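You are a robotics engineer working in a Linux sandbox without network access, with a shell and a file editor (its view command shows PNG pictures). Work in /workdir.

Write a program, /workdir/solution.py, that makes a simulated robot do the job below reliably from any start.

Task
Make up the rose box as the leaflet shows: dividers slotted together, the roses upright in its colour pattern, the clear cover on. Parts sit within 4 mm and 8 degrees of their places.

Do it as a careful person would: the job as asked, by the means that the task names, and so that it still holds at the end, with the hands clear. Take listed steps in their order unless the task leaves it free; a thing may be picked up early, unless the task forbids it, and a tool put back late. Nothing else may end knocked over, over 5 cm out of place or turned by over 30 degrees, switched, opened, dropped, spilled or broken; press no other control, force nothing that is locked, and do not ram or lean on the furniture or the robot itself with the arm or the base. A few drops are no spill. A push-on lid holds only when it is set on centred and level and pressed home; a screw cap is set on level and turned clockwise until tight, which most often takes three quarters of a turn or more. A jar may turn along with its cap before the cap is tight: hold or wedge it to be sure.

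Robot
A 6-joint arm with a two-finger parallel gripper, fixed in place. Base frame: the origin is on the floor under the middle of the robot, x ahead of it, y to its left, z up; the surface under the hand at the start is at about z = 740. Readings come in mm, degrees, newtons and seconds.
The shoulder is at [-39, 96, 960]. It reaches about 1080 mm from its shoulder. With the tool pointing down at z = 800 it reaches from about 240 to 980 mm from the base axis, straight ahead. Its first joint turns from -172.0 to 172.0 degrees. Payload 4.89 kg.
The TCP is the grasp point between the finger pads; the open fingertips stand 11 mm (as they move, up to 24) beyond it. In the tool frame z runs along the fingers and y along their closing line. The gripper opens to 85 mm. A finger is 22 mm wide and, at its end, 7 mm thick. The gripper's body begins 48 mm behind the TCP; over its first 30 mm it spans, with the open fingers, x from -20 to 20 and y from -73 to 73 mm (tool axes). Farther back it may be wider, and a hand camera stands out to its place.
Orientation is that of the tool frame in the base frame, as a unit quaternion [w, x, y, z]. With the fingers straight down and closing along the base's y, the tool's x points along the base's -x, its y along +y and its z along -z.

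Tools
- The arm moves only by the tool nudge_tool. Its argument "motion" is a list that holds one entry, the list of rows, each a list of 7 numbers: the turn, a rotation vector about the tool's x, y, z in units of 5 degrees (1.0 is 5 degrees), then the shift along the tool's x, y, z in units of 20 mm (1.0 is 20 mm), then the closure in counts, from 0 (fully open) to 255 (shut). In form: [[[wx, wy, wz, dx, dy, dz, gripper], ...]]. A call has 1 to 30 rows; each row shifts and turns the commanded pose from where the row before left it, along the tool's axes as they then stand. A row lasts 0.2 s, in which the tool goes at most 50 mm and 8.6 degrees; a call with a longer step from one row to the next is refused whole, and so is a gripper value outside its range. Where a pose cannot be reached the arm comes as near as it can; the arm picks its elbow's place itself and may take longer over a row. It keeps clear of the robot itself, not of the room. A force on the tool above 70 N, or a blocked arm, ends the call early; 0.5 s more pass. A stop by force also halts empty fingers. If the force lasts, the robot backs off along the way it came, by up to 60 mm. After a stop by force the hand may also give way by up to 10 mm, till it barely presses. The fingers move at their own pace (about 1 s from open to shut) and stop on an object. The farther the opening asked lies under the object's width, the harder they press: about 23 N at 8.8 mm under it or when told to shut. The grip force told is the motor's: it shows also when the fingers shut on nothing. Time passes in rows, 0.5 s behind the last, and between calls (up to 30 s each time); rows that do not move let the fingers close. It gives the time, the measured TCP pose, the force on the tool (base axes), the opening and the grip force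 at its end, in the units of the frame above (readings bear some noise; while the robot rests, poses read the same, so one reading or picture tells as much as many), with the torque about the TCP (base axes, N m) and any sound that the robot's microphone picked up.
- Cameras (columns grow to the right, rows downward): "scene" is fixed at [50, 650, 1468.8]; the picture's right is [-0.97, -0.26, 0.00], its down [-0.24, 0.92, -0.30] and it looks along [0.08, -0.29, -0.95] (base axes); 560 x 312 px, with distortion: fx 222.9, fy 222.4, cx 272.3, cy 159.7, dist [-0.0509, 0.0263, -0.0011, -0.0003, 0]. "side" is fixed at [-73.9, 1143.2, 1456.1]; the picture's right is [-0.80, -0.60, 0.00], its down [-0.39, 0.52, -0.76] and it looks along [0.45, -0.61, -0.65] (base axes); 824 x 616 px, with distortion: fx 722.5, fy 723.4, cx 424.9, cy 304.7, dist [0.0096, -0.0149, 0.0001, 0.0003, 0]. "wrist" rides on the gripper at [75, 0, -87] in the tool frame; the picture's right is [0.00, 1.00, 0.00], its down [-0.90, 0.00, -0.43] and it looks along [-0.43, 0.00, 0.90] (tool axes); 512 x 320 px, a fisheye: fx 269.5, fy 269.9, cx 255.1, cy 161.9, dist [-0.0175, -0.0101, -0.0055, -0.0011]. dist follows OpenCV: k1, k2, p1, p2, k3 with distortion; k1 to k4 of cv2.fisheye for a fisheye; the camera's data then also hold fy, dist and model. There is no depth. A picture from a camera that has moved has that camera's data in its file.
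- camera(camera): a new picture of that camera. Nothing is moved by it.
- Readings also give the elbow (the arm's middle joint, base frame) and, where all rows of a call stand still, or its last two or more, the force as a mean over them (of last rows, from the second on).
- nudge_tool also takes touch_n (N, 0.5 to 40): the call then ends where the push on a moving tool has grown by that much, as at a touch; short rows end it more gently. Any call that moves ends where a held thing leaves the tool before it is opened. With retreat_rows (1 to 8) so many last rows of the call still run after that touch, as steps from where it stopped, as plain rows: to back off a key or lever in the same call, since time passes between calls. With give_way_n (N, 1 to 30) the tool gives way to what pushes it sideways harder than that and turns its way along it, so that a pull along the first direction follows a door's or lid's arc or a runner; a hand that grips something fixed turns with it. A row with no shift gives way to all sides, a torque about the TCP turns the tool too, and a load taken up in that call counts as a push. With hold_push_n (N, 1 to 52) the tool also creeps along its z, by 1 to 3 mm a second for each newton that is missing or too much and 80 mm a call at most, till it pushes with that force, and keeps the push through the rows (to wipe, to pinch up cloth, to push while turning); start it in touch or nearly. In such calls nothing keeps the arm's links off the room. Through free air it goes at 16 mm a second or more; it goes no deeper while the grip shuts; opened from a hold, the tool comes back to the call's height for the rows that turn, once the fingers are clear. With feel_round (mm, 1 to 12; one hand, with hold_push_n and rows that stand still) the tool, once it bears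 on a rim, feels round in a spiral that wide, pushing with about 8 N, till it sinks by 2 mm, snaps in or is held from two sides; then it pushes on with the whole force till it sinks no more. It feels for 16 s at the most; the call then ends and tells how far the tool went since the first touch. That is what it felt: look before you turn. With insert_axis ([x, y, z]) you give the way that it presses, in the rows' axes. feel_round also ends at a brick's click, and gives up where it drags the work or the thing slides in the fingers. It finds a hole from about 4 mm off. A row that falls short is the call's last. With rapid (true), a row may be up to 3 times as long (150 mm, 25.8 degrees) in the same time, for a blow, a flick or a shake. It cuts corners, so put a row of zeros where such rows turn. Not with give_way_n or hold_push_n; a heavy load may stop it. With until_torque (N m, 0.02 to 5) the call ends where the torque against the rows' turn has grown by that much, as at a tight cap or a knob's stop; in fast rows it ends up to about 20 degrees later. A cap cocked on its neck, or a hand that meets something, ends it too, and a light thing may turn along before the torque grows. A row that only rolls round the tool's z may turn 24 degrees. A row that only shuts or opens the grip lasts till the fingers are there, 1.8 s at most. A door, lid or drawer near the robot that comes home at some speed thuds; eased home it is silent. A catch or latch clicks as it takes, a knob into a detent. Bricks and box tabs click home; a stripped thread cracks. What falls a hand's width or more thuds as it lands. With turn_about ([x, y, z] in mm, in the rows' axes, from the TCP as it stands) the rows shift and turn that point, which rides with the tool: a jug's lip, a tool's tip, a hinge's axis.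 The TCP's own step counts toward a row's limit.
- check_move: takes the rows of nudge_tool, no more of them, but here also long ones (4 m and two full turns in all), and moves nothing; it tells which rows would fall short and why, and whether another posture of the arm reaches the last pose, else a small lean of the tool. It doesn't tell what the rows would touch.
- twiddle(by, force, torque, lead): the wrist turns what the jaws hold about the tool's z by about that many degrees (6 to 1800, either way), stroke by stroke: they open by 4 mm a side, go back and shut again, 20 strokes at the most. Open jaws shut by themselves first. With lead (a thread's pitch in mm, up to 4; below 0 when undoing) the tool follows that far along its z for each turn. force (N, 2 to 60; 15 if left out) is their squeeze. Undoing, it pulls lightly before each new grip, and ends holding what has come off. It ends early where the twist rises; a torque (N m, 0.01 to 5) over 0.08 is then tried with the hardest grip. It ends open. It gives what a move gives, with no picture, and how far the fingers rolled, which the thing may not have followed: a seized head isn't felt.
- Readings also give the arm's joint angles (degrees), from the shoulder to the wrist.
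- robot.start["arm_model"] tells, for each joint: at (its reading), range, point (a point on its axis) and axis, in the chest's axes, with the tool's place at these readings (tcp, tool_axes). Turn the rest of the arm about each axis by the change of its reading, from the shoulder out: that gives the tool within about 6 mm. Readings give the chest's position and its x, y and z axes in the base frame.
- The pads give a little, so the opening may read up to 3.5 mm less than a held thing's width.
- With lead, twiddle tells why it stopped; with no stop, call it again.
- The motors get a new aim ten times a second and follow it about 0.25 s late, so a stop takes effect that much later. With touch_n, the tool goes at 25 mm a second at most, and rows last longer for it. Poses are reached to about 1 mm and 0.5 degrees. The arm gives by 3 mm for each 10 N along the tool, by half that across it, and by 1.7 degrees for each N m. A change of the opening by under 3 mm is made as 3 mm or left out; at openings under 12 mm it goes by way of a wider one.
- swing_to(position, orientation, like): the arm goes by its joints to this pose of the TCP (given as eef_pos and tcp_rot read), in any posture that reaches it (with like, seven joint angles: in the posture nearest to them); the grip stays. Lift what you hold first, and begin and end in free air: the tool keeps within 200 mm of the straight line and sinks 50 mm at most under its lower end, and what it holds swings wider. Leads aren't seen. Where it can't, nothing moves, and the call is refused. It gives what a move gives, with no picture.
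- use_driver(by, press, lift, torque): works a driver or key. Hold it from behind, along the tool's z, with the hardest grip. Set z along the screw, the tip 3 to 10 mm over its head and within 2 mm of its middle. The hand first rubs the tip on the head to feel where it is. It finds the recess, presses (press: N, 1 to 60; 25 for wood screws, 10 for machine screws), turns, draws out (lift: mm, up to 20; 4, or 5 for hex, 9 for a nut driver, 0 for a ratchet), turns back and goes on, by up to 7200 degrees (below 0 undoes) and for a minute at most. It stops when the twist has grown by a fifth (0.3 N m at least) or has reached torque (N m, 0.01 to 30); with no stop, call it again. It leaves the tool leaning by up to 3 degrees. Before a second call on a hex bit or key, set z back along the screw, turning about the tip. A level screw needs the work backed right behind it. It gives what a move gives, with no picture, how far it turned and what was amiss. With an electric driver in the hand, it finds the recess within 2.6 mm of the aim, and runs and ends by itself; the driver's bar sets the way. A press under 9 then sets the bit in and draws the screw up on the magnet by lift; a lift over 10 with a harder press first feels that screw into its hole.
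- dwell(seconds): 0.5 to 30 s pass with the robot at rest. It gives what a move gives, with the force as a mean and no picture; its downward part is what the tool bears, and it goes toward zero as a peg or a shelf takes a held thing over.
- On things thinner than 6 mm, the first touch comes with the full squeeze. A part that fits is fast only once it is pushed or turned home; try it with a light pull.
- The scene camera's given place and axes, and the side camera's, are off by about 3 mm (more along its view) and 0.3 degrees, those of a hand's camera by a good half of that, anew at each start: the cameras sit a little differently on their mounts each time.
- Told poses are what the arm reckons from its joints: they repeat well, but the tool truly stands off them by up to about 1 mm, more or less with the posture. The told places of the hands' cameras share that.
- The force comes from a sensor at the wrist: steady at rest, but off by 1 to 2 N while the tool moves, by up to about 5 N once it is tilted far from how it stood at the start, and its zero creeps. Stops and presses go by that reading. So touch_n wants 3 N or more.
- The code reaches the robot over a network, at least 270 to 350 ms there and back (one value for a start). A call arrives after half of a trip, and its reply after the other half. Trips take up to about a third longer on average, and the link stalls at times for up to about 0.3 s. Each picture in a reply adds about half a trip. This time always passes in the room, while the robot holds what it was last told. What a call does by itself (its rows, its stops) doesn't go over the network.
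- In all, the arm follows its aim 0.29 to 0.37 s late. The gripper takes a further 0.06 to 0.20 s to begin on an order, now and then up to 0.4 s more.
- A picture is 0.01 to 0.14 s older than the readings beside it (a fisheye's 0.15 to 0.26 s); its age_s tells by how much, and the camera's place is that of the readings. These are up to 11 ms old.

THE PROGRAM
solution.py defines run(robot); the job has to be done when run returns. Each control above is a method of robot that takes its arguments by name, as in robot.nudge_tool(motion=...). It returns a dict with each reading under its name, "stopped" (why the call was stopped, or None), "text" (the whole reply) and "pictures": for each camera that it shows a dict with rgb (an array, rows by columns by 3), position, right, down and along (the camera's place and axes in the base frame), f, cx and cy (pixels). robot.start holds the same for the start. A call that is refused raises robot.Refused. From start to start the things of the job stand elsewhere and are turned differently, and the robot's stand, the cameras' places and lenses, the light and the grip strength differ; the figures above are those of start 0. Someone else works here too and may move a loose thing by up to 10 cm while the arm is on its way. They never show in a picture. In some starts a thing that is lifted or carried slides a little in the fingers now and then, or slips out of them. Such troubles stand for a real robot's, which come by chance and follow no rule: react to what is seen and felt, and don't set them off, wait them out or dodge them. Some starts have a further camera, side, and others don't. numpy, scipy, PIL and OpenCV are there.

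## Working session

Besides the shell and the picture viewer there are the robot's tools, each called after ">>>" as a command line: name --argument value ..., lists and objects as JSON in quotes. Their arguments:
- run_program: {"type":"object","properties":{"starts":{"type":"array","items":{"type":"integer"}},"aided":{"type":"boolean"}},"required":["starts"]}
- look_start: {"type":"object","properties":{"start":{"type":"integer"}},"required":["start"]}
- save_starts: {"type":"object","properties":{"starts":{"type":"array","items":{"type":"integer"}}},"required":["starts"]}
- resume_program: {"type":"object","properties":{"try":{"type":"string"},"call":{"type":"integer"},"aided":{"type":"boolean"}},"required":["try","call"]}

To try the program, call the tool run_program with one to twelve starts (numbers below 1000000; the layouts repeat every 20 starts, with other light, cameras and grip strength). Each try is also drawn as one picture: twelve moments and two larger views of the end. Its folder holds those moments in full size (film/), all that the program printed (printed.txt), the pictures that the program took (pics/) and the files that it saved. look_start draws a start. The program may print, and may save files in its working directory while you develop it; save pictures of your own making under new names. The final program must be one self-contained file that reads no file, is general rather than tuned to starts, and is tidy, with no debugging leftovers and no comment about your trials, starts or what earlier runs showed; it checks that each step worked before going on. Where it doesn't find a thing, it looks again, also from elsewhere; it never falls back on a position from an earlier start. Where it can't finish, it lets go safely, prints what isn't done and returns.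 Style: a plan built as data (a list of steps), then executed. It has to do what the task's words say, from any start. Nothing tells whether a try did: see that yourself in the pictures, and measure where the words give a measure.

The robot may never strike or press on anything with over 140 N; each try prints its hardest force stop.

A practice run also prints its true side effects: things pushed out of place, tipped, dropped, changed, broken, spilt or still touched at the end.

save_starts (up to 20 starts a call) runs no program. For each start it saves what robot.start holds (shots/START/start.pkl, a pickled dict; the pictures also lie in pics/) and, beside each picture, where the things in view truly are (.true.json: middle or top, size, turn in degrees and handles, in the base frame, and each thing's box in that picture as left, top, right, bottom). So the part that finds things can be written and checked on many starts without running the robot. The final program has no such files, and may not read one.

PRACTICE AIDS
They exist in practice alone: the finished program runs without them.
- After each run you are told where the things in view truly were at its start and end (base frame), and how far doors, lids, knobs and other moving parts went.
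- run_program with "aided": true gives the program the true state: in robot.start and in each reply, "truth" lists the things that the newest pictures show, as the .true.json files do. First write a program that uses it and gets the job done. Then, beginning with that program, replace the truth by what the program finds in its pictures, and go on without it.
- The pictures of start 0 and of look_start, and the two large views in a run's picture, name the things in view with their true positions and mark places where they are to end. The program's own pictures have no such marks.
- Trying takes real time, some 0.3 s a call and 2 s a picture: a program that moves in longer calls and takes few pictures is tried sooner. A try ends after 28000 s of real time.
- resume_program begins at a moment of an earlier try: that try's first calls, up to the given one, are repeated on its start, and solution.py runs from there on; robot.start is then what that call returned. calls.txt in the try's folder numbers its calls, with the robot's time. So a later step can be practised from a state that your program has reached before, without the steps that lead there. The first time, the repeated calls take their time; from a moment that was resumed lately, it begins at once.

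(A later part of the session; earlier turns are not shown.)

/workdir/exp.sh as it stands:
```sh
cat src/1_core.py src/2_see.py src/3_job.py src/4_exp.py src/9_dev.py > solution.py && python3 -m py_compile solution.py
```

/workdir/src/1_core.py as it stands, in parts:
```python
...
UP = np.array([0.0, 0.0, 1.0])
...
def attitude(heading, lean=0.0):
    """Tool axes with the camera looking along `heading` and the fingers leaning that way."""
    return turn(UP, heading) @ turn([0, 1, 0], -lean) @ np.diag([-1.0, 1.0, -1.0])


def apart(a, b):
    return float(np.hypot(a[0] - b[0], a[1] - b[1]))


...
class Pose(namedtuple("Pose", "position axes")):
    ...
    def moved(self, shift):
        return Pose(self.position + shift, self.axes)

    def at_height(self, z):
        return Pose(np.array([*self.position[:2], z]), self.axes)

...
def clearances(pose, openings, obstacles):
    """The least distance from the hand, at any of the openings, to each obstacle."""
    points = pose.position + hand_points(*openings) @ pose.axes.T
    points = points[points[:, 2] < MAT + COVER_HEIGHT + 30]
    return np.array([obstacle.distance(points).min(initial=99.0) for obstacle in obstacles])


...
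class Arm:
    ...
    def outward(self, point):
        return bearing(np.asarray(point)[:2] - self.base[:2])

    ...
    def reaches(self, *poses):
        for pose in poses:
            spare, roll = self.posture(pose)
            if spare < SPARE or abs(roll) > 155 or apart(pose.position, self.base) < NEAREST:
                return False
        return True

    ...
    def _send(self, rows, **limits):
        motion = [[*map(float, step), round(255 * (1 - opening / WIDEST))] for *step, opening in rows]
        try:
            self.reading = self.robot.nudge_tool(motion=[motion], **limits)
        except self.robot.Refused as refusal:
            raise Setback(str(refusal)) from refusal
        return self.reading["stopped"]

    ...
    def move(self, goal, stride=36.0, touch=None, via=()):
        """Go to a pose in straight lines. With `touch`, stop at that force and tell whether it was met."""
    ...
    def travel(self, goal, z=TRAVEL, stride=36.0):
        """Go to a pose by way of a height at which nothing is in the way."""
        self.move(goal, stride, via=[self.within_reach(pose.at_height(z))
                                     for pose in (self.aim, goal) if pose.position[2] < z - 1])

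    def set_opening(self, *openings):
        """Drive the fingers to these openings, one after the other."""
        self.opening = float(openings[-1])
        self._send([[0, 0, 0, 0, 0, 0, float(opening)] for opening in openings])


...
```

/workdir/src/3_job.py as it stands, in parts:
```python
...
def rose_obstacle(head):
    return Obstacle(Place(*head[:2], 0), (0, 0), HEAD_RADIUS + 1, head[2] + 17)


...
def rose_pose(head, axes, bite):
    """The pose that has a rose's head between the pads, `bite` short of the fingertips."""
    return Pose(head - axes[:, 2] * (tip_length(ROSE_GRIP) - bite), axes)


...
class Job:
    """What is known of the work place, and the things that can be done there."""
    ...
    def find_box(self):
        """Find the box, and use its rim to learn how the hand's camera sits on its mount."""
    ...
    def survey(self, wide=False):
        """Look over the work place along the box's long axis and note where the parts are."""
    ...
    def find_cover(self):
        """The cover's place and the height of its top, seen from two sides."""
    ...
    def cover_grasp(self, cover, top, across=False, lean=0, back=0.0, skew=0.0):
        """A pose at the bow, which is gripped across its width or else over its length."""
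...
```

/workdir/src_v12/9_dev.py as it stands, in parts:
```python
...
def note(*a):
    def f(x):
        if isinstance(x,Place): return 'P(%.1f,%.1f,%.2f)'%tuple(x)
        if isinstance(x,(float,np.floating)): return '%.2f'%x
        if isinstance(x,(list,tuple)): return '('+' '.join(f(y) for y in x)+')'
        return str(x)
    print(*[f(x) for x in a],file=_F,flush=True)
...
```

View /workdir/v/held.png

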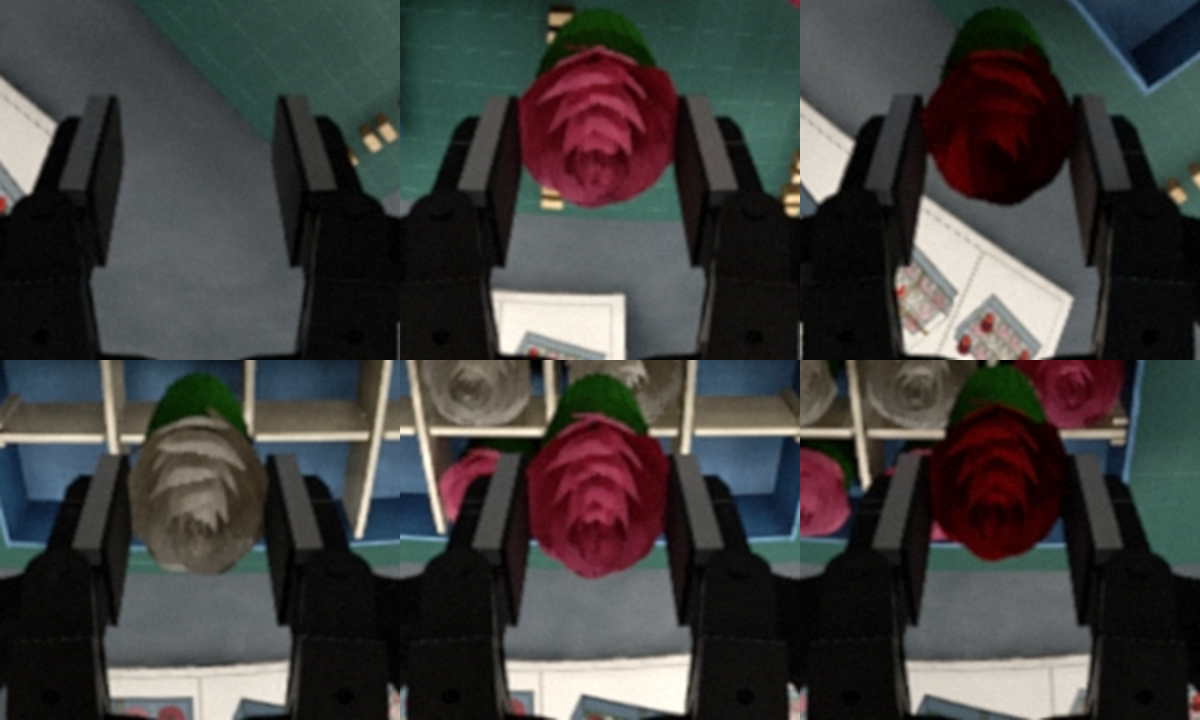

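```bash
cd /workdir && cat > src/4_exp.py <<'E'
def row(arm,o,up=0.0): return [0,0,0,0,0,-up/20,o]
def protocol(arm,name):
    if name=='d32': rows=[row(arm,32)]
    if name=='rise32': rows=[row(arm,32,0.3),row(arm,32,1.5),row(arm,32,1.0)]+[row(arm,32)]*2
    if name=='from46': rows=[row(arm,32)]
    if name=='from70': rows=[row(arm,32)]
    if name=='d26': rows=[row(arm,26)]
    if name=='bite13': rows=[row(arm,32)]
    if name=='bite-2': rows=[row(arm,32)]
    if name=='ramp': rows=[row(arm,o,0.3) for o in (46,42.6,39.2,35.8,32.4)]+[row(arm,32.4)]*2
    if name=='d40.5': rows=[row(arm,40.5)]
    if name=='pre_up': rows=[row(arm,32,3),row(arm,32,3)]+[row(arm,32)]*3
    arm.opening=rows[-1][-1]
    return arm._send(rows)
def run(robot):
    job=Job(robot); arm=job.arm; arm.opening=52
    T=[t for t in robot.start['truth'] if 'rose' in t['name']]
    heads=[np.array([*t['centre'][:2],t['centre'][2]+12.]) for t in T]
    ok=[(t,h) for t,h in zip(T,heads) if t['tilt']<5 and abs(t['centre'][2]-777)<2 and 330<apart(h,arm.base)<900]
    ok.sort(key=lambda e:-min(apart(e[1],o) for o in heads if o is not e[1]))
    X=['from70','bite13','rise32','ramp','from46','d26','d40.5','pre_up','bite-2','d32']
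    k=0
    for t,h in ok:
        x=X[k]; op={'from70':70.,'from46':46.}.get(x,52.); bite={'bite13':13,'bite-2':-2}.get(x,5)
        obs=[rose_obstacle(o) for o in heads if o is not h]
        ps=[rose_pose(h,attitude(arm.outward(h)+by),bite) for by in range(-90,91,15)]
        ps=[p for p in ps if arm.reaches(p) and clearances(p,(41.,op),obs).min()>2]
        if not ps: continue
        p=ps[len(ps)//2]; k+=1
        out=[]
        try:
            arm.opening=max(op,52); arm.travel(p.moved(38*UP),890)
            if arm.move(p,5,4): arm.move(p.moved(45*UP)); k-=1; continue
            arm.set_opening(op)
            for rep in range(10):
                t0=arm.reading['t']; st=protocol(arm,x)
                s='%.1f/%.1f%s'%(arm.width,arm.grip,'!' if st else '')
                out.append(s)
                arm.aim=arm.pose
                arm.move(p,2)
                if arm.reading['stopped'] or abs(arm.width-float(s.split('/')[0]))>1: out[-1]+='>%.1f'%arm.width
                arm.set_opening(op); arm.aim=arm.pose
                arm.move(p.moved(p.axes[:,1]*0.6*(-1)**rep),5)
        except Setback as e:
            out.append(str(e)[:40])
        note('RES',t['name'][0],x,*out)
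        arm.set_opening(52); arm.aim=arm.pose; arm.move(arm.aim.at_height(860),20)
        if k==len(X): break
E
python3 - <<'E'
s=open('/workdir/src/4_exp.py').read()
s=s.replace("""                arm.move(p,2)
""","""                try: arm.move(p,2)
                except Setback: pass
""")
open('/workdir/src/4_exp.py','w').write(s)
E
sh exp.sh
```

```text
(no output)
```

>>> run_program --starts '[21,23,24]' --aided true

```text
start 21: the program ran to its end; ended at 696 s after 450 calls; force stops 0; side effects: roses red broken; roses pink broken; roses pink broken; roses white broken; roses white broken; roses pink broken; picture: runs/018_start21/film.png
truly, at the start (base frame, mm): long divider middle [713.0, 373.0, 766.0], turned -45.0 degrees; long divider middle [731.0, 392.0, 766.0], turned -45.0 degrees; short divider middle [658.0, 318.0, 766.0], turned -45.0 degrees; short divider middle [676.0, 337.0, 766.0], turned -45.0 degrees; short divider middle [694.0, 355.0, 766.0], turned -45.0 degrees; red paper rose middle [554.0, 170.0, 777.0], turned -45.0 degrees; pink paper rose middle [598.0, 302.0, 777.0], turned -45.0 degrees; pink paper rose middle [510.0, 302.0, 777.0], turned -45.0 degrees; red paper rose middle [790.0, -23.0, 777.0], turned 130.0 degrees; pink paper rose middle [615.0, 197.0, 777.0], turned -46.0 degrees; white paper rose middle [510.0, 214.0, 777.0], turned -45.0 degrees; white paper rose middle [554.0, 346.0, 777.0], turned -45.0 degrees; pink paper rose middle [598.0, 127.0, 777.0], turned -45.0 degrees; red paper rose middle [641.0, 258.0, 777.0], turned -45.0 degrees; pink paper rose middle [554.0, 258.0, 777.0], turned -45.0 degrees; pink paper rose middle [450.0, 255.0, 777.0], turned 145.0 degrees
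truly, at the end (base frame, mm): long divider middle [713.0, 373.0, 766.0], turned -45.0 degrees; long divider middle [731.0, 392.0, 766.0], turned -45.0 degrees; short divider middle [658.0, 318.0, 766.0], turned -45.0 degrees; short divider middle [676.0, 337.0, 766.0], turned -45.0 degrees; short divider middle [694.0, 355.0, 766.0], turned -45.0 degrees; red paper rose middle [553.0, 169.0, 777.0], turned -55.0 degrees; pink paper rose middle [592.0, 312.0, 777.0], turned -46.0 degrees; pink paper rose middle [510.0, 303.0, 777.0], turned -41.0 degrees; red paper rose middle [791.0, -23.0, 777.0], turned 133.0 degrees; pink paper rose middle [615.0, 196.0, 777.0], turned -55.0 degrees; white paper rose middle [510.0, 214.0, 777.0], turned -49.0 degrees; white paper rose middle [553.0, 346.0, 777.0], turned -40.0 degrees; pink paper rose middle [596.0, 127.0, 777.0], turned -33.0 degrees; red paper rose middle [641.0, 258.0, 777.0], turned -45.0 degrees; pink paper rose middle [553.0, 258.0, 777.0], turned -47.0 degrees; pink paper rose middle [449.0, 255.0, 777.0], turned 138.0 degrees

start 23: the program ran to its end; ended at 741 s after 450 calls; force stops 0; side effects: roses red broken; roses pink broken; roses pink broken; roses red broken; roses pink broken; roses white broken; picture: runs/018_start23/film.png
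truly, at the start (base frame, mm): long divider middle [518.0, 710.0, 766.0], turned -90.0 degrees; long divider middle [544.0, 710.0, 766.0], turned -90.0 degrees; short divider middle [440.0, 710.0, 766.0], turned -90.0 degrees; short divider middle [466.0, 710.0, 766.0], turned -90.0 degrees; short divider middle [492.0, 710.0, 766.0], turned -90.0 degrees; red paper rose middle [262.0, 679.0, 777.0], turned -90.0 degrees; pink paper rose middle [386.0, 741.0, 777.0], turned -90.0 degrees; pink paper rose middle [326.0, 828.0, 777.0], turned 9.0 degrees; red paper rose middle [386.0, 617.0, 777.0], turned -90.0 degrees; pink paper rose middle [324.0, 679.0, 777.0], turned -90.0 degrees; white paper rose middle [262.0, 741.0, 777.0], turned -90.0 degrees; white paper rose middle [386.0, 803.0, 777.0], turned -90.0 degrees; pink paper rose middle [253.0, 518.0, 777.0], turned 40.0 degrees; red paper rose middle [386.0, 679.0, 777.0], turned -90.0 degrees; pink paper rose middle [324.0, 741.0, 777.0], turned -90.0 degrees; pink paper rose middle [262.0, 803.0, 777.0], turned -90.0 degrees
truly, at the end (base frame, mm): long divider middle [518.0, 710.0, 766.0], turned -90.0 degrees; long divider middle [544.0, 710.0, 766.0], turned -90.0 degrees; short divider middle [440.0, 710.0, 766.0], turned -90.0 degrees; short divider middle [466.0, 710.0, 766.0], turned -90.0 degrees; short divider middle [492.0, 710.0, 766.0], turned -90.0 degrees; red paper rose middle [262.0, 676.0, 777.0], turned -92.0 degrees; pink paper rose middle [386.0, 742.0, 777.0], turned -99.0 degrees; pink paper rose middle [326.0, 829.0, 777.0], turned 1.0 degrees; red paper rose middle [385.0, 617.0, 777.0], turned -102.0 degrees; pink paper rose middle [324.0, 681.0, 777.0], turned -96.0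 degrees; white paper rose middle [263.0, 744.0, 777.0], turned -90.0 degrees; white paper rose middle [386.0, 803.0, 777.0], turned -97.0 degrees; pink paper rose middle [254.0, 520.0, 777.0], turned 48.0 degrees; red paper rose middle [376.0, 680.0, 777.0], turned -101.0 degrees; pink paper rose middle [324.0, 742.0, 777.0], turned -95.0 degrees; pink paper rose middle [262.0, 803.0, 777.0], turned -90.0 degrees

start 24: the program ran to its end; ended at 731 s after 450 calls; force stops 0; side effects: roses pink broken; roses white broken; roses pink broken; picture: runs/018_start24/film.png
truly, at the start (base frame, mm): long divider middle [518.0, 710.0, 766.0], turned -90.0 degrees; long divider middle [544.0, 710.0, 766.0], turned -90.0 degrees; short divider middle [440.0, 710.0, 766.0], turned -90.0 degrees; short divider middle [466.0, 710.0, 766.0], turned -90.0 degrees; short divider middle [492.0, 710.0, 766.0], turned -90.0 degrees; red paper rose middle [262.0, 679.0, 777.0], turned -90.0 degrees; pink paper rose middle [386.0, 741.0, 777.0], turned -90.0 degrees; pink paper rose middle [324.0, 803.0, 777.0], turned -90.0 degrees; red paper rose middle [254.0, 432.0, 777.0], turned 100.0 degrees; pink paper rose middle [324.0, 679.0, 777.0], turned -90.0 degrees; white paper rose middle [262.0, 741.0, 777.0], turned -90.0 degrees; white paper rose middle [386.0, 803.0, 777.0], turned -90.0 degrees; pink paper rose middle [262.0, 617.0, 777.0], turned -90.0 degrees; red paper rose middle [386.0, 679.0, 777.0], turned -90.0 degrees; pink paper rose middle [324.0, 741.0, 777.0], turned -90.0 degrees; pink paper rose middle [262.0, 803.0, 777.0], turned -90.0 degrees
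truly, at the end (base frame, mm): long divider middle [518.0, 710.0, 766.0], turned -90.0 degrees; long divider middle [544.0, 710.0, 766.0], turned -90.0 degrees; short divider middle [440.0, 710.0, 766.0], turned -90.0 degrees; short divider middle [466.0, 710.0, 766.0], turned -90.0 degrees; short divider middle [492.0, 710.0, 766.0], turned -90.0 degrees; red paper rose middle [261.0, 678.0, 777.0], turned -92.0 degrees; pink paper rose middle [386.0, 742.0, 777.0], turned -99.0 degrees; pink paper rose middle [323.0, 802.0, 777.0], turned -93.0 degrees; red paper rose middle [253.0, 431.0, 777.0], turned 110.0 degrees; pink paper rose middle [323.0, 679.0, 777.0], turned -96.0 degrees; white paper rose middle [261.0, 742.0, 777.0], turned -90.0 degrees; white paper rose middle [384.0, 800.0, 777.0], turned -97.0 degrees; pink paper rose middle [262.0, 617.0, 777.0], turned -93.0 degrees; red paper rose middle [378.0, 588.0, 777.0], turned -102.0 degrees; pink paper rose middle [323.0, 741.0, 777.0], turned -95.0 degrees; pink paper rose middle [262.0, 803.0, 777.0], turned -90.0 degrees
```

```bash
cd /workdir && for r in runs/018_*; do echo $r; grep RES $r/dev.txt | cut -c5-; done
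```

```text
runs/018_start21
r from70 35.1/6.8>32.8 32.8/3.0 32.8/3.1 32.8/3.1 32.8/2.7 32.8/2.9 33.1/3.6 32.8/3.0 33.1/3.5 32.8/3.5
p bite13 33.1/3.6 33.5/3.0 33.1/2.1 32.8/2.8 33.1/3.4 33.1/2.4 35.1/8.3!>40.2 30.4/3.0 34.3/4.4!>31.6 32.4/1.7
p rise32 31.2/4.3 33.1/2.1 33.1/2.1 33.1/2.5 32.8/2.5 32.8/2.4 32.8/2.5 32.4/2.6 32.8/2.0 32.4/2.5
p ramp 32.4/3.1 33.1/1.4! 30.4/2.6 30.4/2.4 30.4/2.6 32.8/2.6! 33.5/1.8!>32.4 30.4/1.9 30.4/2.1 33.1/1.6!
w from46 33.1/2.6 33.1/2.7 30.8/5.6 35.1/8.6!>34.7 32.4/2.2 30.4/2.6 30.0/2.8 34.7/7.2!>31.6 33.1/4.0! 32.4/1.6!
w d26 28.9/7.6>27.7 28.5/7.3!>26.5 27.3/1.6!>29.2 26.5/2.2 25.0/3.4 27.3/1.2! 26.9/1.6 25.0/3.4 29.6/0.0!>26.1 26.5/2.2
p d40.5 40.6/1.5 41.0/0.8 41.3/0.7 40.6/1.3 41.0/1.4 41.3/1.2 41.3/1.2 40.6/1.0 41.0/0.9 41.3/1.1
r pre_up 34.7/7.6!>35.5 32.4/1.6 32.8/1.7!>41.7 30.8/1.6 32.4/0.8 33.1/2.6! 32.4/1.3! 30.4/1.2>30.4 33.1/1.7!>32.4 31.2/1.0
p bite-2 32.0/19.9>33.1 35.1/9.0!>32.0 31.6/11.5>30.0 30.4/1.9! 32.0/1.1! 35.5/9.2!>32.0 32.4/1.3! 32.4/1.4 31.2/1.1! 29.2/20.2!>32.4
p d32 33.5/4.5 30.8/4.6 38.6/3.7!>32.8 33.9/5.4!>32.4 30.8/2.3 32.4/2.2 32.8/1.5! 32.8/1.2! 31.6/1.5 33.1/2.5!>32.8
runs/018_start23
p from70 31.9/4.2 32.9/3.2 32.5/3.8 33.2/2.8 32.9/2.7 32.9/0.9! 31.3/1.0 33.2/5.6!>31.3 32.5/1.5 32.9/2.9!
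p bite13 32.9/2.6 32.5/2.9 32.9/2.5 32.9/2.9 32.5/0.4! 32.5/1.0! 33.5/0.0! 31.9/0.7 31.9/1.4 31.9/0.6
r rise32 32.9/2.8 32.5/3.1 31.6/3.9 33.2/2.0! 31.9/0.9 32.5/1.0 33.2/1.3! 31.9/1.2 31.9/1.0 32.5/0.2
p ramp 32.5/3.6 31.3/3.8 31.9/3.5 32.5/2.7 32.5/2.5 31.9/2.3 31.9/2.6 33.2/2.1! 31.3/1.5>31.3 31.6/1.4
r from46 32.9/3.7 37.2/12.3!>32.9 31.6/2.6 31.9/2.7 32.5/2.0 37.2/11.1!>31.6 31.9/1.9 32.5/2.0 30.7/1.9 32.5/1.9
p d26 26.7/5.2 26.7/4.0 29.1/13.7!>26.4 26.0/2.0 26.4/1.6 25.7/2.2 28.5/8.0!>25.7 26.0/2.4 26.4/1.4>26.4 25.7/1.4
w d40.5 40.9/0.8 41.2/0.9 41.2/0.7 40.3/0.1 40.9/0.7 40.9/0.1 40.9/0.9 41.2/1.0 40.3/0.5 40.9/0.9
w pre_up 32.9/3.0 31.3/2.9 32.9/2.6 32.5/2.6 33.2/2.3! 31.9/1.0 32.5/1.0>32.5 31.9/2.0! 32.5/1.3 31.3/0.9>31.3
r bite-2 32.5/1.3 33.5/3.6!>37.5 31.9/0.0! 32.5/2.7! 30.4/4.0!>31.6 31.9/4.0 32.9/3.4 32.5/3.1 31.9/3.6 32.9/4.3
p d32 32.9/2.7 33.5/5.0!>32.9 31.9/1.2 31.9/1.0 32.5/0.8! 32.5/1.0 31.3/1.0 32.5/1.3 32.5/1.6! 32.5/0.7
runs/018_start24
r from70 33.7/2.7>41.9 33.3/3.4 32.7/3.2 32.7/3.0 32.7/2.7 32.7/3.1>32.7 32.7/3.2 32.7/2.6 32.7/3.4>32.7 32.0/3.0
r bite13 33.3/2.4 32.7/2.4 32.7/2.7 33.3/2.8 32.7/2.4>32.7 32.0/2.0 33.3/2.5 32.7/2.2 32.7/2.5 32.7/2.2
p rise32 36.3/11.8!>34.3 32.3/1.6 32.3/2.1 32.7/1.8 32.3/2.2 32.3/2.3 32.7/2.0>32.7 32.3/2.4 32.3/2.0 37.0/10.7!>32.3
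p ramp 32.7/2.2 32.7/2.5 32.0/3.0 32.7/2.0 32.0/2.3 32.7/2.3 32.0/2.6 32.0/2.5 32.0/3.1 32.7/2.5
p from46 32.7/2.9 32.7/2.2 33.7/5.0!>33.3 32.3/0.9 32.3/1.3! 32.7/2.1! 32.0/1.6>32.0 32.3/1.6 32.3/1.1 32.0/1.8>31.7
w d26 27.7/5.6 28.1/3.9 27.7/4.7 28.1/4.3 27.7/5.1 28.1/4.8 27.1/4.7 27.7/4.5 27.7/4.9 27.7/4.2
w d40.5 40.9/0.5>40.9 40.9/0.2! 40.9/0.9 42.9/0.3!>40.9 40.9/0.0! 40.3/1.3 40.9/0.9 41.2/0.8 41.2/0.4 40.9/0.5
p pre_up 32.7/2.5>32.3 32.7/2.0 32.7/2.0 32.7/2.3 32.3/2.2>32.3 32.7/2.0 32.7/1.7>32.7 32.3/1.9 37.3/1.6!>32.7 32.3/1.4
r bite-2 32.3/0.1 32.3/0.1 32.0/0.0 32.0/0.0 32.0/0.0 32.0/0.1 32.0/0.1 32.0/0.1 32.0/0.0 32.0/0.1
p d32 33.3/2.5 32.7/2.5 32.7/2.5 32.7/1.7 32.7/3.0 32.3/2.3 32.3/2.2 32.3/2.6 33.3/2.9 32.7/3.1
```

```bash
cd /workdir && for r in runs/013_*; do echo -n "$r "; grep -o " w [23]\.[0-9]* [0-9.]*" $r/dev.txt | head -12 | awk '{s+=$3;n++} END{printf "%.1f\n", s/n}'; done
cat > src/4_exp.py <<'E'
def run(robot):
    job=Job(robot); arm=job.arm; arm.opening=52
    T=[t for t in robot.start['truth'] if 'rose' in t['name']]
    heads=[np.array([*t['centre'][:2],t['centre'][2]+12.]) for t in T]
    ok=[(t,h) for t,h in zip(T,heads) if t['tilt']<5 and abs(t['centre'][2]-777)<2 and 330<apart(h,arm.base)<900]
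    ok.sort(key=lambda e:-min(apart(e[1],o) for o in heads if o is not e[1]))
    k=0
    for t,h in ok:
        obs=[rose_obstacle(o) for o in heads if o is not h]
        ps=[rose_pose(h,attitude(arm.outward(h)+by),8) for by in range(-90,91,15)]
        ps=[p for p in ps if arm.reaches(p) and clearances(p,(41.,65.,85.),obs).min()>2]
        if not ps: continue
        p=ps[len(ps)//2]; x=[32,32,37,32][k]; k+=1
        out=[]
        try:
            arm.opening=60; arm.travel(p.moved(38*UP),890)
            if arm.move(p,5,4): arm.move(p.moved(45*UP)); k-=1; continue
            for op,n in [(85,1),(78,1),(71,1),(64,1),(57,1),(50,1),(85,2),(71,2),(57,2),(71,3),(57,3),(57,4)]:
                arm.set_opening(op)
                t0=arm.reading['t']; arm.opening=x; st=arm._send([[0,0,0.1*(-1)**i,0,0,0,x] for i in range(n)])
                s='%d,%d(%.1f):%.1f/%.1f%s'%(op,n,arm.reading['t']-t0,arm.width,arm.grip,'!' if st else '')
                arm.set_opening(x)
                out.append(s+'>%.1f/%.1f%s'%(arm.width,arm.grip,'!' if arm.reading['stopped'] else ''))
                arm.set_opening(60); arm.aim=arm.pose
                arm.move(p,5)
        except Setback as e:
            out.append(str(e)[:40])
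        note('RES',t['name'][0],x,*out)
        arm.set_opening(52); arm.aim=arm.pose; arm.move(arm.aim.at_height(860),20)
        if k==4: break
E
sh exp.sh
```

```text
runs/013_start21 24.9
runs/013_start25 28.9
runs/013_start26 18.9
runs/013_start30 21.9
runs/013_start32 26.9
runs/013_start36 19.9
runs/013_start43 30.0
runs/013_start47 23.9
```

>>> run_program --starts '[21,47]' --aided true

```text
start 21: the program ran to its end; ended at 379 s after 256 calls; force stops 0; side effects: roses pink broken; roses red broken; roses pink broken; picture: runs/019_start21/film.png
truly, at the start (base frame, mm): long divider middle [713.0, 373.0, 766.0], turned -45.0 degrees; long divider middle [731.0, 392.0, 766.0], turned -45.0 degrees; short divider middle [658.0, 318.0, 766.0], turned -45.0 degrees; short divider middle [676.0, 337.0, 766.0], turned -45.0 degrees; short divider middle [694.0, 355.0, 766.0], turned -45.0 degrees; red paper rose middle [554.0, 170.0, 777.0], turned -45.0 degrees; pink paper rose middle [598.0, 302.0, 777.0], turned -45.0 degrees; pink paper rose middle [510.0, 302.0, 777.0], turned -45.0 degrees; red paper rose middle [790.0, -23.0, 777.0], turned 130.0 degrees; pink paper rose middle [615.0, 197.0, 777.0], turned -46.0 degrees; white paper rose middle [510.0, 214.0, 777.0], turned -45.0 degrees; white paper rose middle [554.0, 346.0, 777.0], turned -45.0 degrees; pink paper rose middle [598.0, 127.0, 777.0], turned -45.0 degrees; red paper rose middle [641.0, 258.0, 777.0], turned -45.0 degrees; pink paper rose middle [554.0, 258.0, 777.0], turned -45.0 degrees; pink paper rose middle [450.0, 255.0, 777.0], turned 145.0 degrees
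truly, at the end (base frame, mm): long divider middle [713.0, 373.0, 766.0], turned -45.0 degrees; long divider middle [731.0, 392.0, 766.0], turned -45.0 degrees; short divider middle [658.0, 318.0, 766.0], turned -45.0 degrees; short divider middle [676.0, 337.0, 766.0], turned -45.0 degrees; short divider middle [694.0, 355.0, 766.0], turned -45.0 degrees; red paper rose middle [554.0, 170.0, 777.0], turned -45.0 degrees; pink paper rose middle [597.0, 302.0, 777.0], turned -45.0 degrees; pink paper rose middle [510.0, 302.0, 777.0], turned -41.0 degrees; red paper rose middle [790.0, -23.0, 777.0], turned 133.0 degrees; pink paper rose middle [615.0, 197.0, 777.0], turned -55.0 degrees; white paper rose middle [510.0, 214.0, 777.0], turned -45.0 degrees; white paper rose middle [554.0, 346.0, 777.0], turned -45.0 degrees; pink paper rose middle [597.0, 127.0, 777.0], turned -45.0 degrees; red paper rose middle [641.0, 258.0, 777.0], turned -45.0 degrees; pink paper rose middle [554.0, 258.0, 777.0], turned -45.0 degrees; pink paper rose middle [450.0, 255.0, 777.0], turned 138.0 degrees

start 47: the program ran to its end; ended at 407 s after 256 calls; force stops 0; side effects: roses pink broken; picture: runs/019_start47/film.png
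truly, at the start (base frame, mm): long divider middle [518.0, 710.0, 766.0], turned -90.0 degrees; long divider middle [544.0, 710.0, 766.0], turned -90.0 degrees; short divider middle [440.0, 710.0, 766.0], turned -90.0 degrees; short divider middle [466.0, 710.0, 766.0], turned -90.0 degrees; short divider middle [492.0, 710.0, 766.0], turned -90.0 degrees; red paper rose middle [274.0, 460.0, 777.0], turned -140.0 degrees; pink paper rose middle [386.0, 741.0, 777.0], turned -90.0 degrees; pink paper rose middle [236.0, 549.0, 777.0], turned -55.0 degrees; red paper rose middle [386.0, 617.0, 777.0], turned -90.0 degrees; pink paper rose middle [308.0, 678.0, 777.0], turned 163.0 degrees; white paper rose middle [262.0, 741.0, 777.0], turned -90.0 degrees; white paper rose middle [386.0, 803.0, 777.0], turned -90.0 degrees; pink paper rose middle [262.0, 617.0, 777.0], turned -90.0 degrees; red paper rose middle [386.0, 679.0, 777.0], turned -90.0 degrees; pink paper rose middle [324.0, 741.0, 777.0], turned -90.0 degrees; pink paper rose middle [262.0, 803.0, 777.0], turned -90.0 degrees
truly, at the end (base frame, mm): long divider middle [518.0, 710.0, 766.0], turned -90.0 degrees; long divider middle [544.0, 710.0, 766.0], turned -90.0 degrees; short divider middle [440.0, 710.0, 766.0], turned -90.0 degrees; short divider middle [466.0, 710.0, 766.0], turned -90.0 degrees; short divider middle [492.0, 710.0, 766.0], turned -90.0 degrees; red paper rose middle [274.0, 460.0, 777.0], turned -130.0 degrees; pink paper rose middle [386.0, 741.0, 777.0], turned -90.0 degrees; pink paper rose middle [236.0, 550.0, 777.0], turned -63.0 degrees; red paper rose middle [386.0, 617.0, 777.0], turned -90.0 degrees; pink paper rose middle [308.0, 678.0, 777.0], turned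 160.0 degrees; white paper rose middle [262.0, 741.0, 777.0], turned -90.0 degrees; white paper rose middle [386.0, 803.0, 777.0], turned -90.0 degrees; pink paper rose middle [261.0, 617.0, 777.0], turned -93.0 degrees; red paper rose middle [386.0, 679.0, 777.0], turned -90.0 degrees; pink paper rose middle [324.0, 741.0, 777.0], turned -90.0 degrees; pink paper rose middle [262.0, 803.0, 777.0], turned -90.0 degrees
```

```bash
cd /workdir && for r in runs/019_*; do echo $r; grep RES $r/dev.txt | cut -c5-; done
```

```text
runs/019_start21
r 32 85,1(1.8):33.5/5.6>33.1/3.3 78,1(1.9):33.5/4.1>33.1/2.5 71,1(1.7):33.1/3.6>33.1/2.6 64,1(1.7):33.1/3.2>33.1/2.7 57,1(1.7):33.1/2.8>33.1/3.4 50,1(1.8):32.8/3.3>32.8/3.4 85,2(2.0):29.2/20.1>33.1/6.9! 71,2(2.0):30.8/2.9>30.4/2.6 57,2(1.3):32.0/7.9>32.8/2.3! 71,3(1.5):32.8/3.3>32.0/1.1 57,3(2.3):32.0/2.3>31.6/1.5 57,4(1.7):32.0/1.4>32.0/1.4
p 32 85,1(1.7):33.5/5.3>33.1/2.9 78,1(1.8):31.6/9.2>32.4/3.1 71,1(1.8):31.6/7.2>34.3/5.4! 64,1(1.8):30.4/3.5>30.0/1.9 57,1(1.7):32.4/1.8>32.4/1.5 50,1(1.8):30.8/3.0>30.8/2.4 85,2(1.4):37.1/11.4>30.0/2.4 71,2(1.3):34.7/7.5>32.4/1.4 57,2(1.5):30.4/16.7>32.8/1.7! 71,3(1.5):33.1/4.8>32.0/1.2 57,3(2.2):32.4/1.5!>32.4/1.8 57,4(1.7):30.8/3.4>30.8/1.7
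p 37 85,1(1.8):35.1/2.1>35.1/2.5 78,1(1.8):37.4/0.9>37.4/1.0 71,1(1.9):37.4/0.2>37.4/1.0! 64,1(1.8):37.1/1.0>37.1/0.4 57,1(1.7):37.1/1.0>37.1/0.4 50,1(1.9):37.4/0.0>37.8/0.4! 85,2(2.0):36.3/2.2>36.3/1.1 71,2(2.0):38.6/1.2>37.8/0.9! 57,2(1.4):37.1/0.9>37.1/0.7 71,3(2.4):37.8/1.8!>37.4/0.9 57,3(1.5):37.1/1.1>37.1/0.8 57,4(1.8):36.7/0.7>36.7/1.1
p 32 85,1(1.1):40.6/14.5>33.1/2.6 78,1(1.7):33.5/4.1>33.1/3.3 71,1(1.8):33.1/3.2>33.1/2.9 64,1(1.8):33.1/3.2>33.1/3.1 57,1(1.7):33.1/3.2>33.1/2.6 50,1(1.8):33.1/2.6>33.1/2.4 85,2(1.3):36.3/12.1>35.1/9.5! 71,2(1.5):34.7/8.1>32.8/1.8 57,2(1.3):33.1/4.0>32.4/1.8 71,3(2.1):32.4/0.0>32.8/1.1! 57,3(1.5):32.8/2.4>32.4/2.1 57,4(1.7):30.4/3.5>30.0/2.4
runs/019_start47
r 32 85,1(1.9):34.0/3.5>36.4/13.5! 78,1(1.8):33.2/4.3>32.8/3.0 71,1(1.9):33.2/3.5>32.8/2.6 64,1(1.9):32.8/3.0>32.8/2.3 57,1(1.9):32.8/3.0>32.8/2.7 50,1(1.9):32.8/3.2>32.8/2.5 85,2(2.0):32.4/2.8>32.8/2.1 71,2(1.4):34.4/5.1>33.2/2.1 57,2(1.4):33.6/4.3>32.8/2.7 71,3(1.6):32.8/3.0>32.8/2.4 57,3(1.7):32.8/3.7>32.4/2.9 57,4(1.9):33.2/1.8>32.8/2.0
p 32 85,1(1.9):33.6/3.7>33.6/2.7 78,1(1.9):33.2/3.6>32.8/3.2 71,1(1.9):33.2/3.5>32.8/3.0 64,1(1.9):33.2/3.0>32.8/2.1 57,1(1.9):32.8/3.0>32.8/2.1 50,1(1.9):32.8/2.2>32.8/2.2 85,2(2.1):32.8/2.3>32.8/2.3 71,2(1.4):34.4/7.2>32.8/2.9 57,2(1.5):34.0/6.5>32.4/2.4 71,3(1.7):34.0/4.6>33.2/2.1 57,3(1.7):33.2/3.1>32.8/2.7 57,4(1.8):32.8/2.6>32.8/3.2
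p 37 85,1(1.8):38.0/1.3>37.2/1.2 78,1(1.9):37.2/0.5>37.2/0.9 71,1(1.9):37.6/1.0>37.6/1.3 64,1(1.9):38.0/0.9>37.6/1.4 57,1(1.9):37.6/5.8>37.2/1.2 50,1(1.8):37.6/1.2>37.6/1.0 85,2(2.1):37.2/2.9>37.2/1.4 71,2(1.5):38.4/2.5>37.2/1.9! 57,2(2.1):37.6/1.2>37.6/1.4 71,3(2.3):37.6/1.1>37.2/1.0 57,3(1.7):38.0/1.0>39.6/6.8! 57,4(1.8):37.2/0.9>37.2/1.4
p 32 85,1(1.9):32.8/3.4>32.8/2.6 78,1(1.9):33.2/2.5>33.2/2.0 71,1(1.9):33.2/2.6>33.2/2.3 64,1(1.9):32.8/2.1>32.8/2.6 57,1(1.9):32.8/2.1>32.8/2.5 50,1(1.9):32.8/2.5>32.8/2.4 85,2(1.4):36.0/10.2>33.2/1.7 71,2(1.4):34.0/6.1>32.8/2.1 57,2(1.4):33.2/3.5>32.8/2.5 71,3(1.6):33.2/3.9>32.8/2.2 57,3(1.7):33.6/2.3>34.4/0.2 57,4(1.9):32.4/1.5>32.4/1.0
```

```bash
cd /workdir && cat > src/4_exp.py <<'E'
def rd(arm): return '%.1f/%.1f%s'%(arm.width,arm.grip,'!' if arm.reading['stopped'] else '')
def dwell(arm,n):
    out=[]
    for _ in range(n):
        arm.reading=arm.robot.dwell(seconds=0.5); out.append(rd(arm))
    return out
def run(robot):
    job=Job(robot); arm=job.arm; arm.opening=52
    T=[t for t in robot.start['truth'] if 'rose' in t['name']]
    heads=[np.array([*t['centre'][:2],t['centre'][2]+12.]) for t in T]
    ok=[(t,h) for t,h in zip(T,heads) if t['tilt']<5 and abs(t['centre'][2]-777)<2 and 330<apart(h,arm.base)<900]
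    ok.sort(key=lambda e:-min(apart(e[1],o) for o in heads if o is not e[1]))
    k=0
    for t,h in ok:
        obs=[rose_obstacle(o) for o in heads if o is not h]
        ps=[rose_pose(h,attitude(arm.outward(h)+by),8) for by in range(-90,91,15)]
        ps=[p for p in ps if arm.reaches(p) and clearances(p,(41.,55.),obs).min()>2]
        if not ps: continue
        p=ps[len(ps)//2]; x=[35,37,39,40.5][k]; k+=1
        try:
            arm.opening=55; arm.travel(p.moved(38*UP),890)
            if arm.move(p,5,4): arm.move(p.moved(45*UP)); k-=1; continue
            arm.set_opening(x)
            note('RES',t['name'][0],x,rd(arm),'dwell',*dwell(arm,18))
            out=[]
            for _ in range(14):
                arm.set_opening(x); out.append(rd(arm))
            note('RES   still',*out)
        except Setback as e:
            note('RES',e)
        arm.set_opening(52); arm.aim=arm.pose; arm.move(arm.aim.at_height(860),20)
        if k==4: break
    job.find_box(); job.survey()
    cover,top=job.find_cover()
    pose=job.cover_grasp(cover,top,False,0)
    if not arm.reaches(pose): pose=job.cover_grasp(cover,top,False,20)
    arm.opening=45; arm.travel(pose.moved(30*UP)); arm.move(pose,5,4)
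    for x in (19,18,17.3,16.6,16,15,12):
        arm.set_opening(32); t0=arm.reading['t']; arm.set_opening(x)
        note('RES bow',x,'%.1f'%(arm.reading['t']-t0),rd(arm),*dwell(arm,4))
    for x in (16,12):
      for op in (70,55,40,30):
        arm.set_opening(op); t0=arm.reading['t']; arm._send([[0,0,0.1,0,0,0,x],[0,0,-0.1,0,0,0,x]])
        note('RES bow fast',op,x,'%.1f'%(arm.reading['t']-t0),rd(arm),*dwell(arm,2))
    arm.set_opening(45); arm.aim=arm.pose; arm.move(pose.moved(40*UP))
E
sh exp.sh
```

```text
(no output)
```

>>> run_program --starts '[23,47]' --aided true

```text
start 23: the program ran to its end; ended at 387 s after 251 calls; force stops 0; side effects: none; picture: runs/020_start23/film.png
truly, at the start (base frame, mm): long divider middle [518.0, 710.0, 766.0], turned -90.0 degrees; long divider middle [544.0, 710.0, 766.0], turned -90.0 degrees; short divider middle [440.0, 710.0, 766.0], turned -90.0 degrees; short divider middle [466.0, 710.0, 766.0], turned -90.0 degrees; short divider middle [492.0, 710.0, 766.0], turned -90.0 degrees; red paper rose middle [262.0, 679.0, 777.0], turned -90.0 degrees; pink paper rose middle [386.0, 741.0, 777.0], turned -90.0 degrees; pink paper rose middle [326.0, 828.0, 777.0], turned 9.0 degrees; red paper rose middle [386.0, 617.0, 777.0], turned -90.0 degrees; pink paper rose middle [324.0, 679.0, 777.0], turned -90.0 degrees; white paper rose middle [262.0, 741.0, 777.0], turned -90.0 degrees; white paper rose middle [386.0, 803.0, 777.0], turned -90.0 degrees; pink paper rose middle [253.0, 518.0, 777.0], turned 40.0 degrees; red paper rose middle [386.0, 679.0, 777.0], turned -90.0 degrees; pink paper rose middle [324.0, 741.0, 777.0], turned -90.0 degrees; pink paper rose middle [262.0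, 803.0, 777.0], turned -90.0 degrees
truly, at the end (base frame, mm): long divider middle [518.0, 710.0, 766.0], turned -90.0 degrees; long divider middle [544.0, 710.0, 766.0], turned -90.0 degrees; short divider middle [440.0, 710.0, 766.0], turned -90.0 degrees; short divider middle [466.0, 710.0, 766.0], turned -90.0 degrees; short divider middle [492.0, 710.0, 766.0], turned -90.0 degrees; red paper rose middle [263.0, 679.0, 777.0], turned -91.0 degrees; pink paper rose middle [386.0, 741.0, 777.0], turned -90.0 degrees; pink paper rose middle [327.0, 828.0, 777.0], turned 9.0 degrees; red paper rose middle [386.0, 617.0, 777.0], turned -90.0 degrees; pink paper rose middle [324.0, 679.0, 777.0], turned -90.0 degrees; white paper rose middle [262.0, 741.0, 777.0], turned -90.0 degrees; white paper rose middle [386.0, 803.0, 777.0], turned -90.0 degrees; pink paper rose middle [253.0, 518.0, 777.0], turned 40.0 degrees; red paper rose middle [386.0, 679.0, 777.0], turned -90.0 degrees; pink paper rose middle [324.0, 741.0, 777.0], turned -90.0 degrees; pink paper rose middle [262.0, 803.0, 777.0], turned -90.0 degrees

start 47: the program ran to its end; ended at 389 s after 251 calls; force stops 0; side effects: none; picture: runs/020_start47/film.png
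truly, at the start (base frame, mm): long divider middle [518.0, 710.0, 766.0], turned -90.0 degrees; long divider middle [544.0, 710.0, 766.0], turned -90.0 degrees; short divider middle [440.0, 710.0, 766.0], turned -90.0 degrees; short divider middle [466.0, 710.0, 766.0], turned -90.0 degrees; short divider middle [492.0, 710.0, 766.0], turned -90.0 degrees; red paper rose middle [274.0, 460.0, 777.0], turned -140.0 degrees; pink paper rose middle [386.0, 741.0, 777.0], turned -90.0 degrees; pink paper rose middle [236.0, 549.0, 777.0], turned -55.0 degrees; red paper rose middle [386.0, 617.0, 777.0], turned -90.0 degrees; pink paper rose middle [308.0, 678.0, 777.0], turned 163.0 degrees; white paper rose middle [262.0, 741.0, 777.0], turned -90.0 degrees; white paper rose middle [386.0, 803.0, 777.0], turned -90.0 degrees; pink paper rose middle [262.0, 617.0, 777.0], turned -90.0 degrees; red paper rose middle [386.0, 679.0, 777.0], turned -90.0 degrees; pink paper rose middle [324.0, 741.0, 777.0], turned -90.0 degrees; pink paper rose middle [262.0, 803.0, 777.0], turned -90.0 degrees
truly, at the end (base frame, mm): long divider middle [518.0, 710.0, 766.0], turned -90.0 degrees; long divider middle [544.0, 710.0, 766.0], turned -90.0 degrees; short divider middle [440.0, 710.0, 766.0], turned -90.0 degrees; short divider middle [466.0, 710.0, 766.0], turned -90.0 degrees; short divider middle [492.0, 710.0, 766.0], turned -90.0 degrees; red paper rose middle [274.0, 460.0, 777.0], turned -140.0 degrees; pink paper rose middle [386.0, 741.0, 777.0], turned -90.0 degrees; pink paper rose middle [236.0, 549.0, 777.0], turned -55.0 degrees; red paper rose middle [386.0, 617.0, 777.0], turned -90.0 degrees; pink paper rose middle [308.0, 678.0, 777.0], turned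 163.0 degrees; white paper rose middle [262.0, 741.0, 777.0], turned -90.0 degrees; white paper rose middle [386.0, 803.0, 777.0], turned -90.0 degrees; pink paper rose middle [262.0, 617.0, 777.0], turned -91.0 degrees; red paper rose middle [386.0, 679.0, 777.0], turned -90.0 degrees; pink paper rose middle [324.0, 741.0, 777.0], turned -90.0 degrees; pink paper rose middle [262.0, 803.0, 777.0], turned -90.0 degrees
```

```bash
cd /workdir && for r in runs/020_*; do echo $r; grep RES $r/dev.txt | cut -c5-; done
```

```text
runs/020_start23
p 35 34.7/1.9 dwell 34.7/2.3 34.7/2.5 34.7/1.9 34.7/2.4 34.7/2.2 34.7/2.4 34.7/1.9 34.7/2.0 34.7/2.6 34.7/1.5 34.7/2.3 34.7/2.1 34.7/1.9 34.7/2.3 34.7/2.2 34.7/2.0 34.7/2.7 34.7/1.9
  still 34.7/1.6 34.7/2.2 34.7/1.9 34.7/2.6 34.7/1.8 34.7/1.9 34.7/2.1 34.7/2.3 34.7/2.1 34.7/1.9 34.7/2.0 34.7/2.1 34.7/1.9 34.7/1.7
p 37 36.9/0.7 dwell 36.9/1.7 36.9/1.5 36.9/0.8 36.9/1.4 36.9/0.7 36.9/1.5 36.9/1.0 36.9/1.1 36.9/1.3 36.9/1.8 36.9/1.0 36.9/1.2 36.9/0.9 36.9/0.9 36.9/1.8 36.9/0.9 36.9/0.7 36.9/1.2
  still 36.9/1.7 36.9/1.6 36.9/1.2 36.9/1.3 36.9/1.3 36.9/1.1 36.9/2.0 36.9/1.3 36.9/1.4 36.9/1.6 36.9/1.7 36.9/1.1 36.9/1.0 36.9/1.4
r 39 37.5/1.6 dwell 37.5/1.2 37.5/1.3 37.5/1.2 37.5/0.9 37.5/1.2 37.5/1.1 37.5/1.0 37.5/1.1 37.5/1.0 37.5/1.1 37.5/1.6 37.5/1.2 37.5/1.5 37.5/0.3 37.5/1.1 37.5/1.1 37.5/1.0 37.5/0.9
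  still 37.5/1.3 37.5/1.2 37.5/1.3 37.5/0.8 37.5/1.2 37.5/1.2 37.5/1.6 37.5/1.2 37.5/1.1 37.5/0.7 37.5/1.0 37.5/1.3 37.5/1.0 37.5/0.7
p 40.50 39.1/0.4 dwell 39.1/0.2 39.1/0.8 39.1/1.2 39.1/0.7 39.1/0.1 39.1/0.1 39.1/0.8 39.1/1.0 39.1/1.0 39.1/0.6 39.1/1.0 39.1/0.6 39.1/1.0 39.1/0.1 39.1/0.5 39.1/1.2 39.1/0.3 39.1/0.6
  still 39.1/0.4 39.1/0.2 39.1/0.8 39.1/0.6 39.1/0.8 39.1/1.1 39.1/0.1 39.1/0.5 39.1/0.0 39.1/0.2 39.1/0.8 39.1/0.3 39.1/0.4 39.1/0.7
bow 19 1.6 19.2/0.0 19.2/0.1 19.2/0.0 19.2/0.1 19.2/0.1
bow 18 1.7 18.0/0.4 18.0/0.1 18.0/0.0 18.0/0.1 18.0/0.2
bow 17.30 1.6 18.0/4.1 18.0/3.7 18.0/4.1 18.0/3.5 18.0/4.2
bow 16.60 1.9 18.0/17.5 18.0/16.4 18.0/17.2 18.0/17.5 18.0/17.2
bow 16 1.9 18.0/17.2 18.0/16.8 18.0/16.8 18.0/16.7 18.0/17.1
bow 15 2.4 18.0/17.4 18.0/17.8 18.0/17.4 18.0/17.3 18.0/17.6
bow 12 2.5 18.0/36.6 18.0/36.3 18.0/36.1 18.0/35.8 18.0/36.4
bow fast 70 16 1.4 18.0/8.7 18.0/17.1 18.0/16.9
bow fast 55 16 2.2 18.0/16.8 18.0/17.3 18.0/17.2
bow fast 40 16 2.1 18.0/16.2 18.0/16.2 18.0/16.6
bow fast 30 16 1.5 18.0/17.2 18.0/17.2 18.0/17.0
bow fast 70 12 2.1 18.0/35.9 18.0/36.1 18.0/36.2
bow fast 55 12 2.3 18.0/36.5 18.0/36.1 18.0/36.4
bow fast 40 12 2.1 18.0/36.7 18.0/36.6 18.0/36.3
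bow fast 30 12 1.5 18.0/36.4 18.0/36.3 18.0/36.5
runs/020_start47
r 35 36.0/2.1 dwell 36.0/1.2 36.0/2.0 36.0/1.4 36.0/1.5 36.0/1.2 36.0/1.8 36.0/0.9 36.0/1.6 36.0/1.6 36.0/1.6 36.0/1.2 36.0/1.4 36.0/1.4 36.0/1.4 36.0/1.3 36.0/1.4 36.0/1.4 36.0/1.5
  still 36.0/1.6 36.0/1.1 36.0/1.6 36.0/1.2 36.0/1.7 36.0/1.0 36.0/1.6 36.0/1.8 36.0/0.8 36.0/1.4 36.0/1.4 36.0/1.4 36.0/1.7 36.0/1.7
p 37 37.2/1.2 dwell 37.2/0.9 37.2/0.7 37.2/0.9 37.2/1.2 37.2/0.6 37.2/0.4 37.2/0.9 37.2/1.1 37.2/1.0 37.2/1.2 37.2/0.9 37.2/1.2 37.2/0.4 37.2/0.3 37.2/1.5 37.2/1.2 37.2/1.3 37.2/0.6
  still 37.2/1.2 37.2/1.0 37.2/1.2 37.2/1.0 37.2/0.9 37.2/1.0 37.2/1.0 37.2/0.7 37.2/0.9 37.2/1.2 37.2/1.2 37.2/0.7 37.2/1.2 37.2/0.8
p 39 39.2/0.4 dwell 39.6/0.9 39.6/1.5 39.6/0.2 39.6/0.7 39.6/1.2 39.6/1.1 39.6/1.3 39.6/0.7 39.6/0.9 39.6/0.3 39.6/0.6 39.6/0.8 39.6/1.4 39.6/0.7 39.6/1.3 39.6/1.3 39.6/1.5 39.6/1.5
  still 39.6/1.1 39.6/0.9 39.6/0.9 39.6/1.3 39.6/0.8 39.6/1.0 39.6/1.2 39.6/0.7 39.6/1.0 39.6/1.0 39.6/0.7 39.6/1.4 39.6/1.1 39.6/1.3
p 40.50 40.8/0.8 dwell 40.8/0.1 40.8/0.2 40.8/0.8 40.8/0.6 40.8/0.6 40.8/0.3 40.8/0.8 40.8/0.5 40.8/0.9 40.8/0.6 40.8/0.6 40.8/0.5 40.8/0.5 40.8/1.0 40.8/0.4 40.8/0.7 40.8/0.5 40.8/0.8
  still 40.8/0.5 40.8/0.9 40.8/0.4 40.8/0.5 40.8/1.0 40.8/0.6 40.8/1.2 40.8/0.8 40.8/0.4 40.8/0.9 40.8/0.4 40.8/0.1 40.8/0.4 40.8/0.5
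bow 19 1.6 19.2/0.1 19.2/0.0 19.2/0.1 19.2/0.2 19.2/0.0
bow 18 1.6 18.4/0.8 18.4/0.3 18.4/0.2 18.4/0.3 18.4/0.8
bow 17.30 1.6 18.0/1.6 18.0/1.6 18.0/1.7 18.0/2.1 18.0/2.0
bow 16.60 2.5 18.0/17.4 18.0/16.8 18.0/16.8 18.0/16.7 18.0/16.8
bow 16 2.5 18.0/17.6 18.0/17.1 18.0/16.7 18.0/17.3 18.0/17.7
bow 15 2.5 18.0/17.4 18.0/17.2 18.0/16.9 18.0/16.9 18.0/17.1
bow 12 2.3 18.0/17.4 18.0/16.6 18.0/17.2 18.0/16.8 18.0/16.5
bow fast 70 16 1.4 18.0/8.6 18.0/17.4 18.0/17.3
bow fast 55 16 2.1 18.0/16.9 18.0/17.3 18.0/16.9
bow fast 40 16 1.4 18.0/19.7 18.0/16.3 18.0/17.0
bow fast 30 16 2.0 18.0/17.3 18.0/16.9 18.0/16.6
bow fast 70 12 2.1 18.0/17.0 18.0/17.1 18.0/17.5
bow fast 55 12 2.3 18.0/17.6 18.0/17.2 18.0/17.9
bow fast 40 12 2.3 18.0/16.9 18.0/17.2 18.0/16.8
bow fast 30 12 2.1 18.0/17.2 18.0/17.2 18.0/17.3
```

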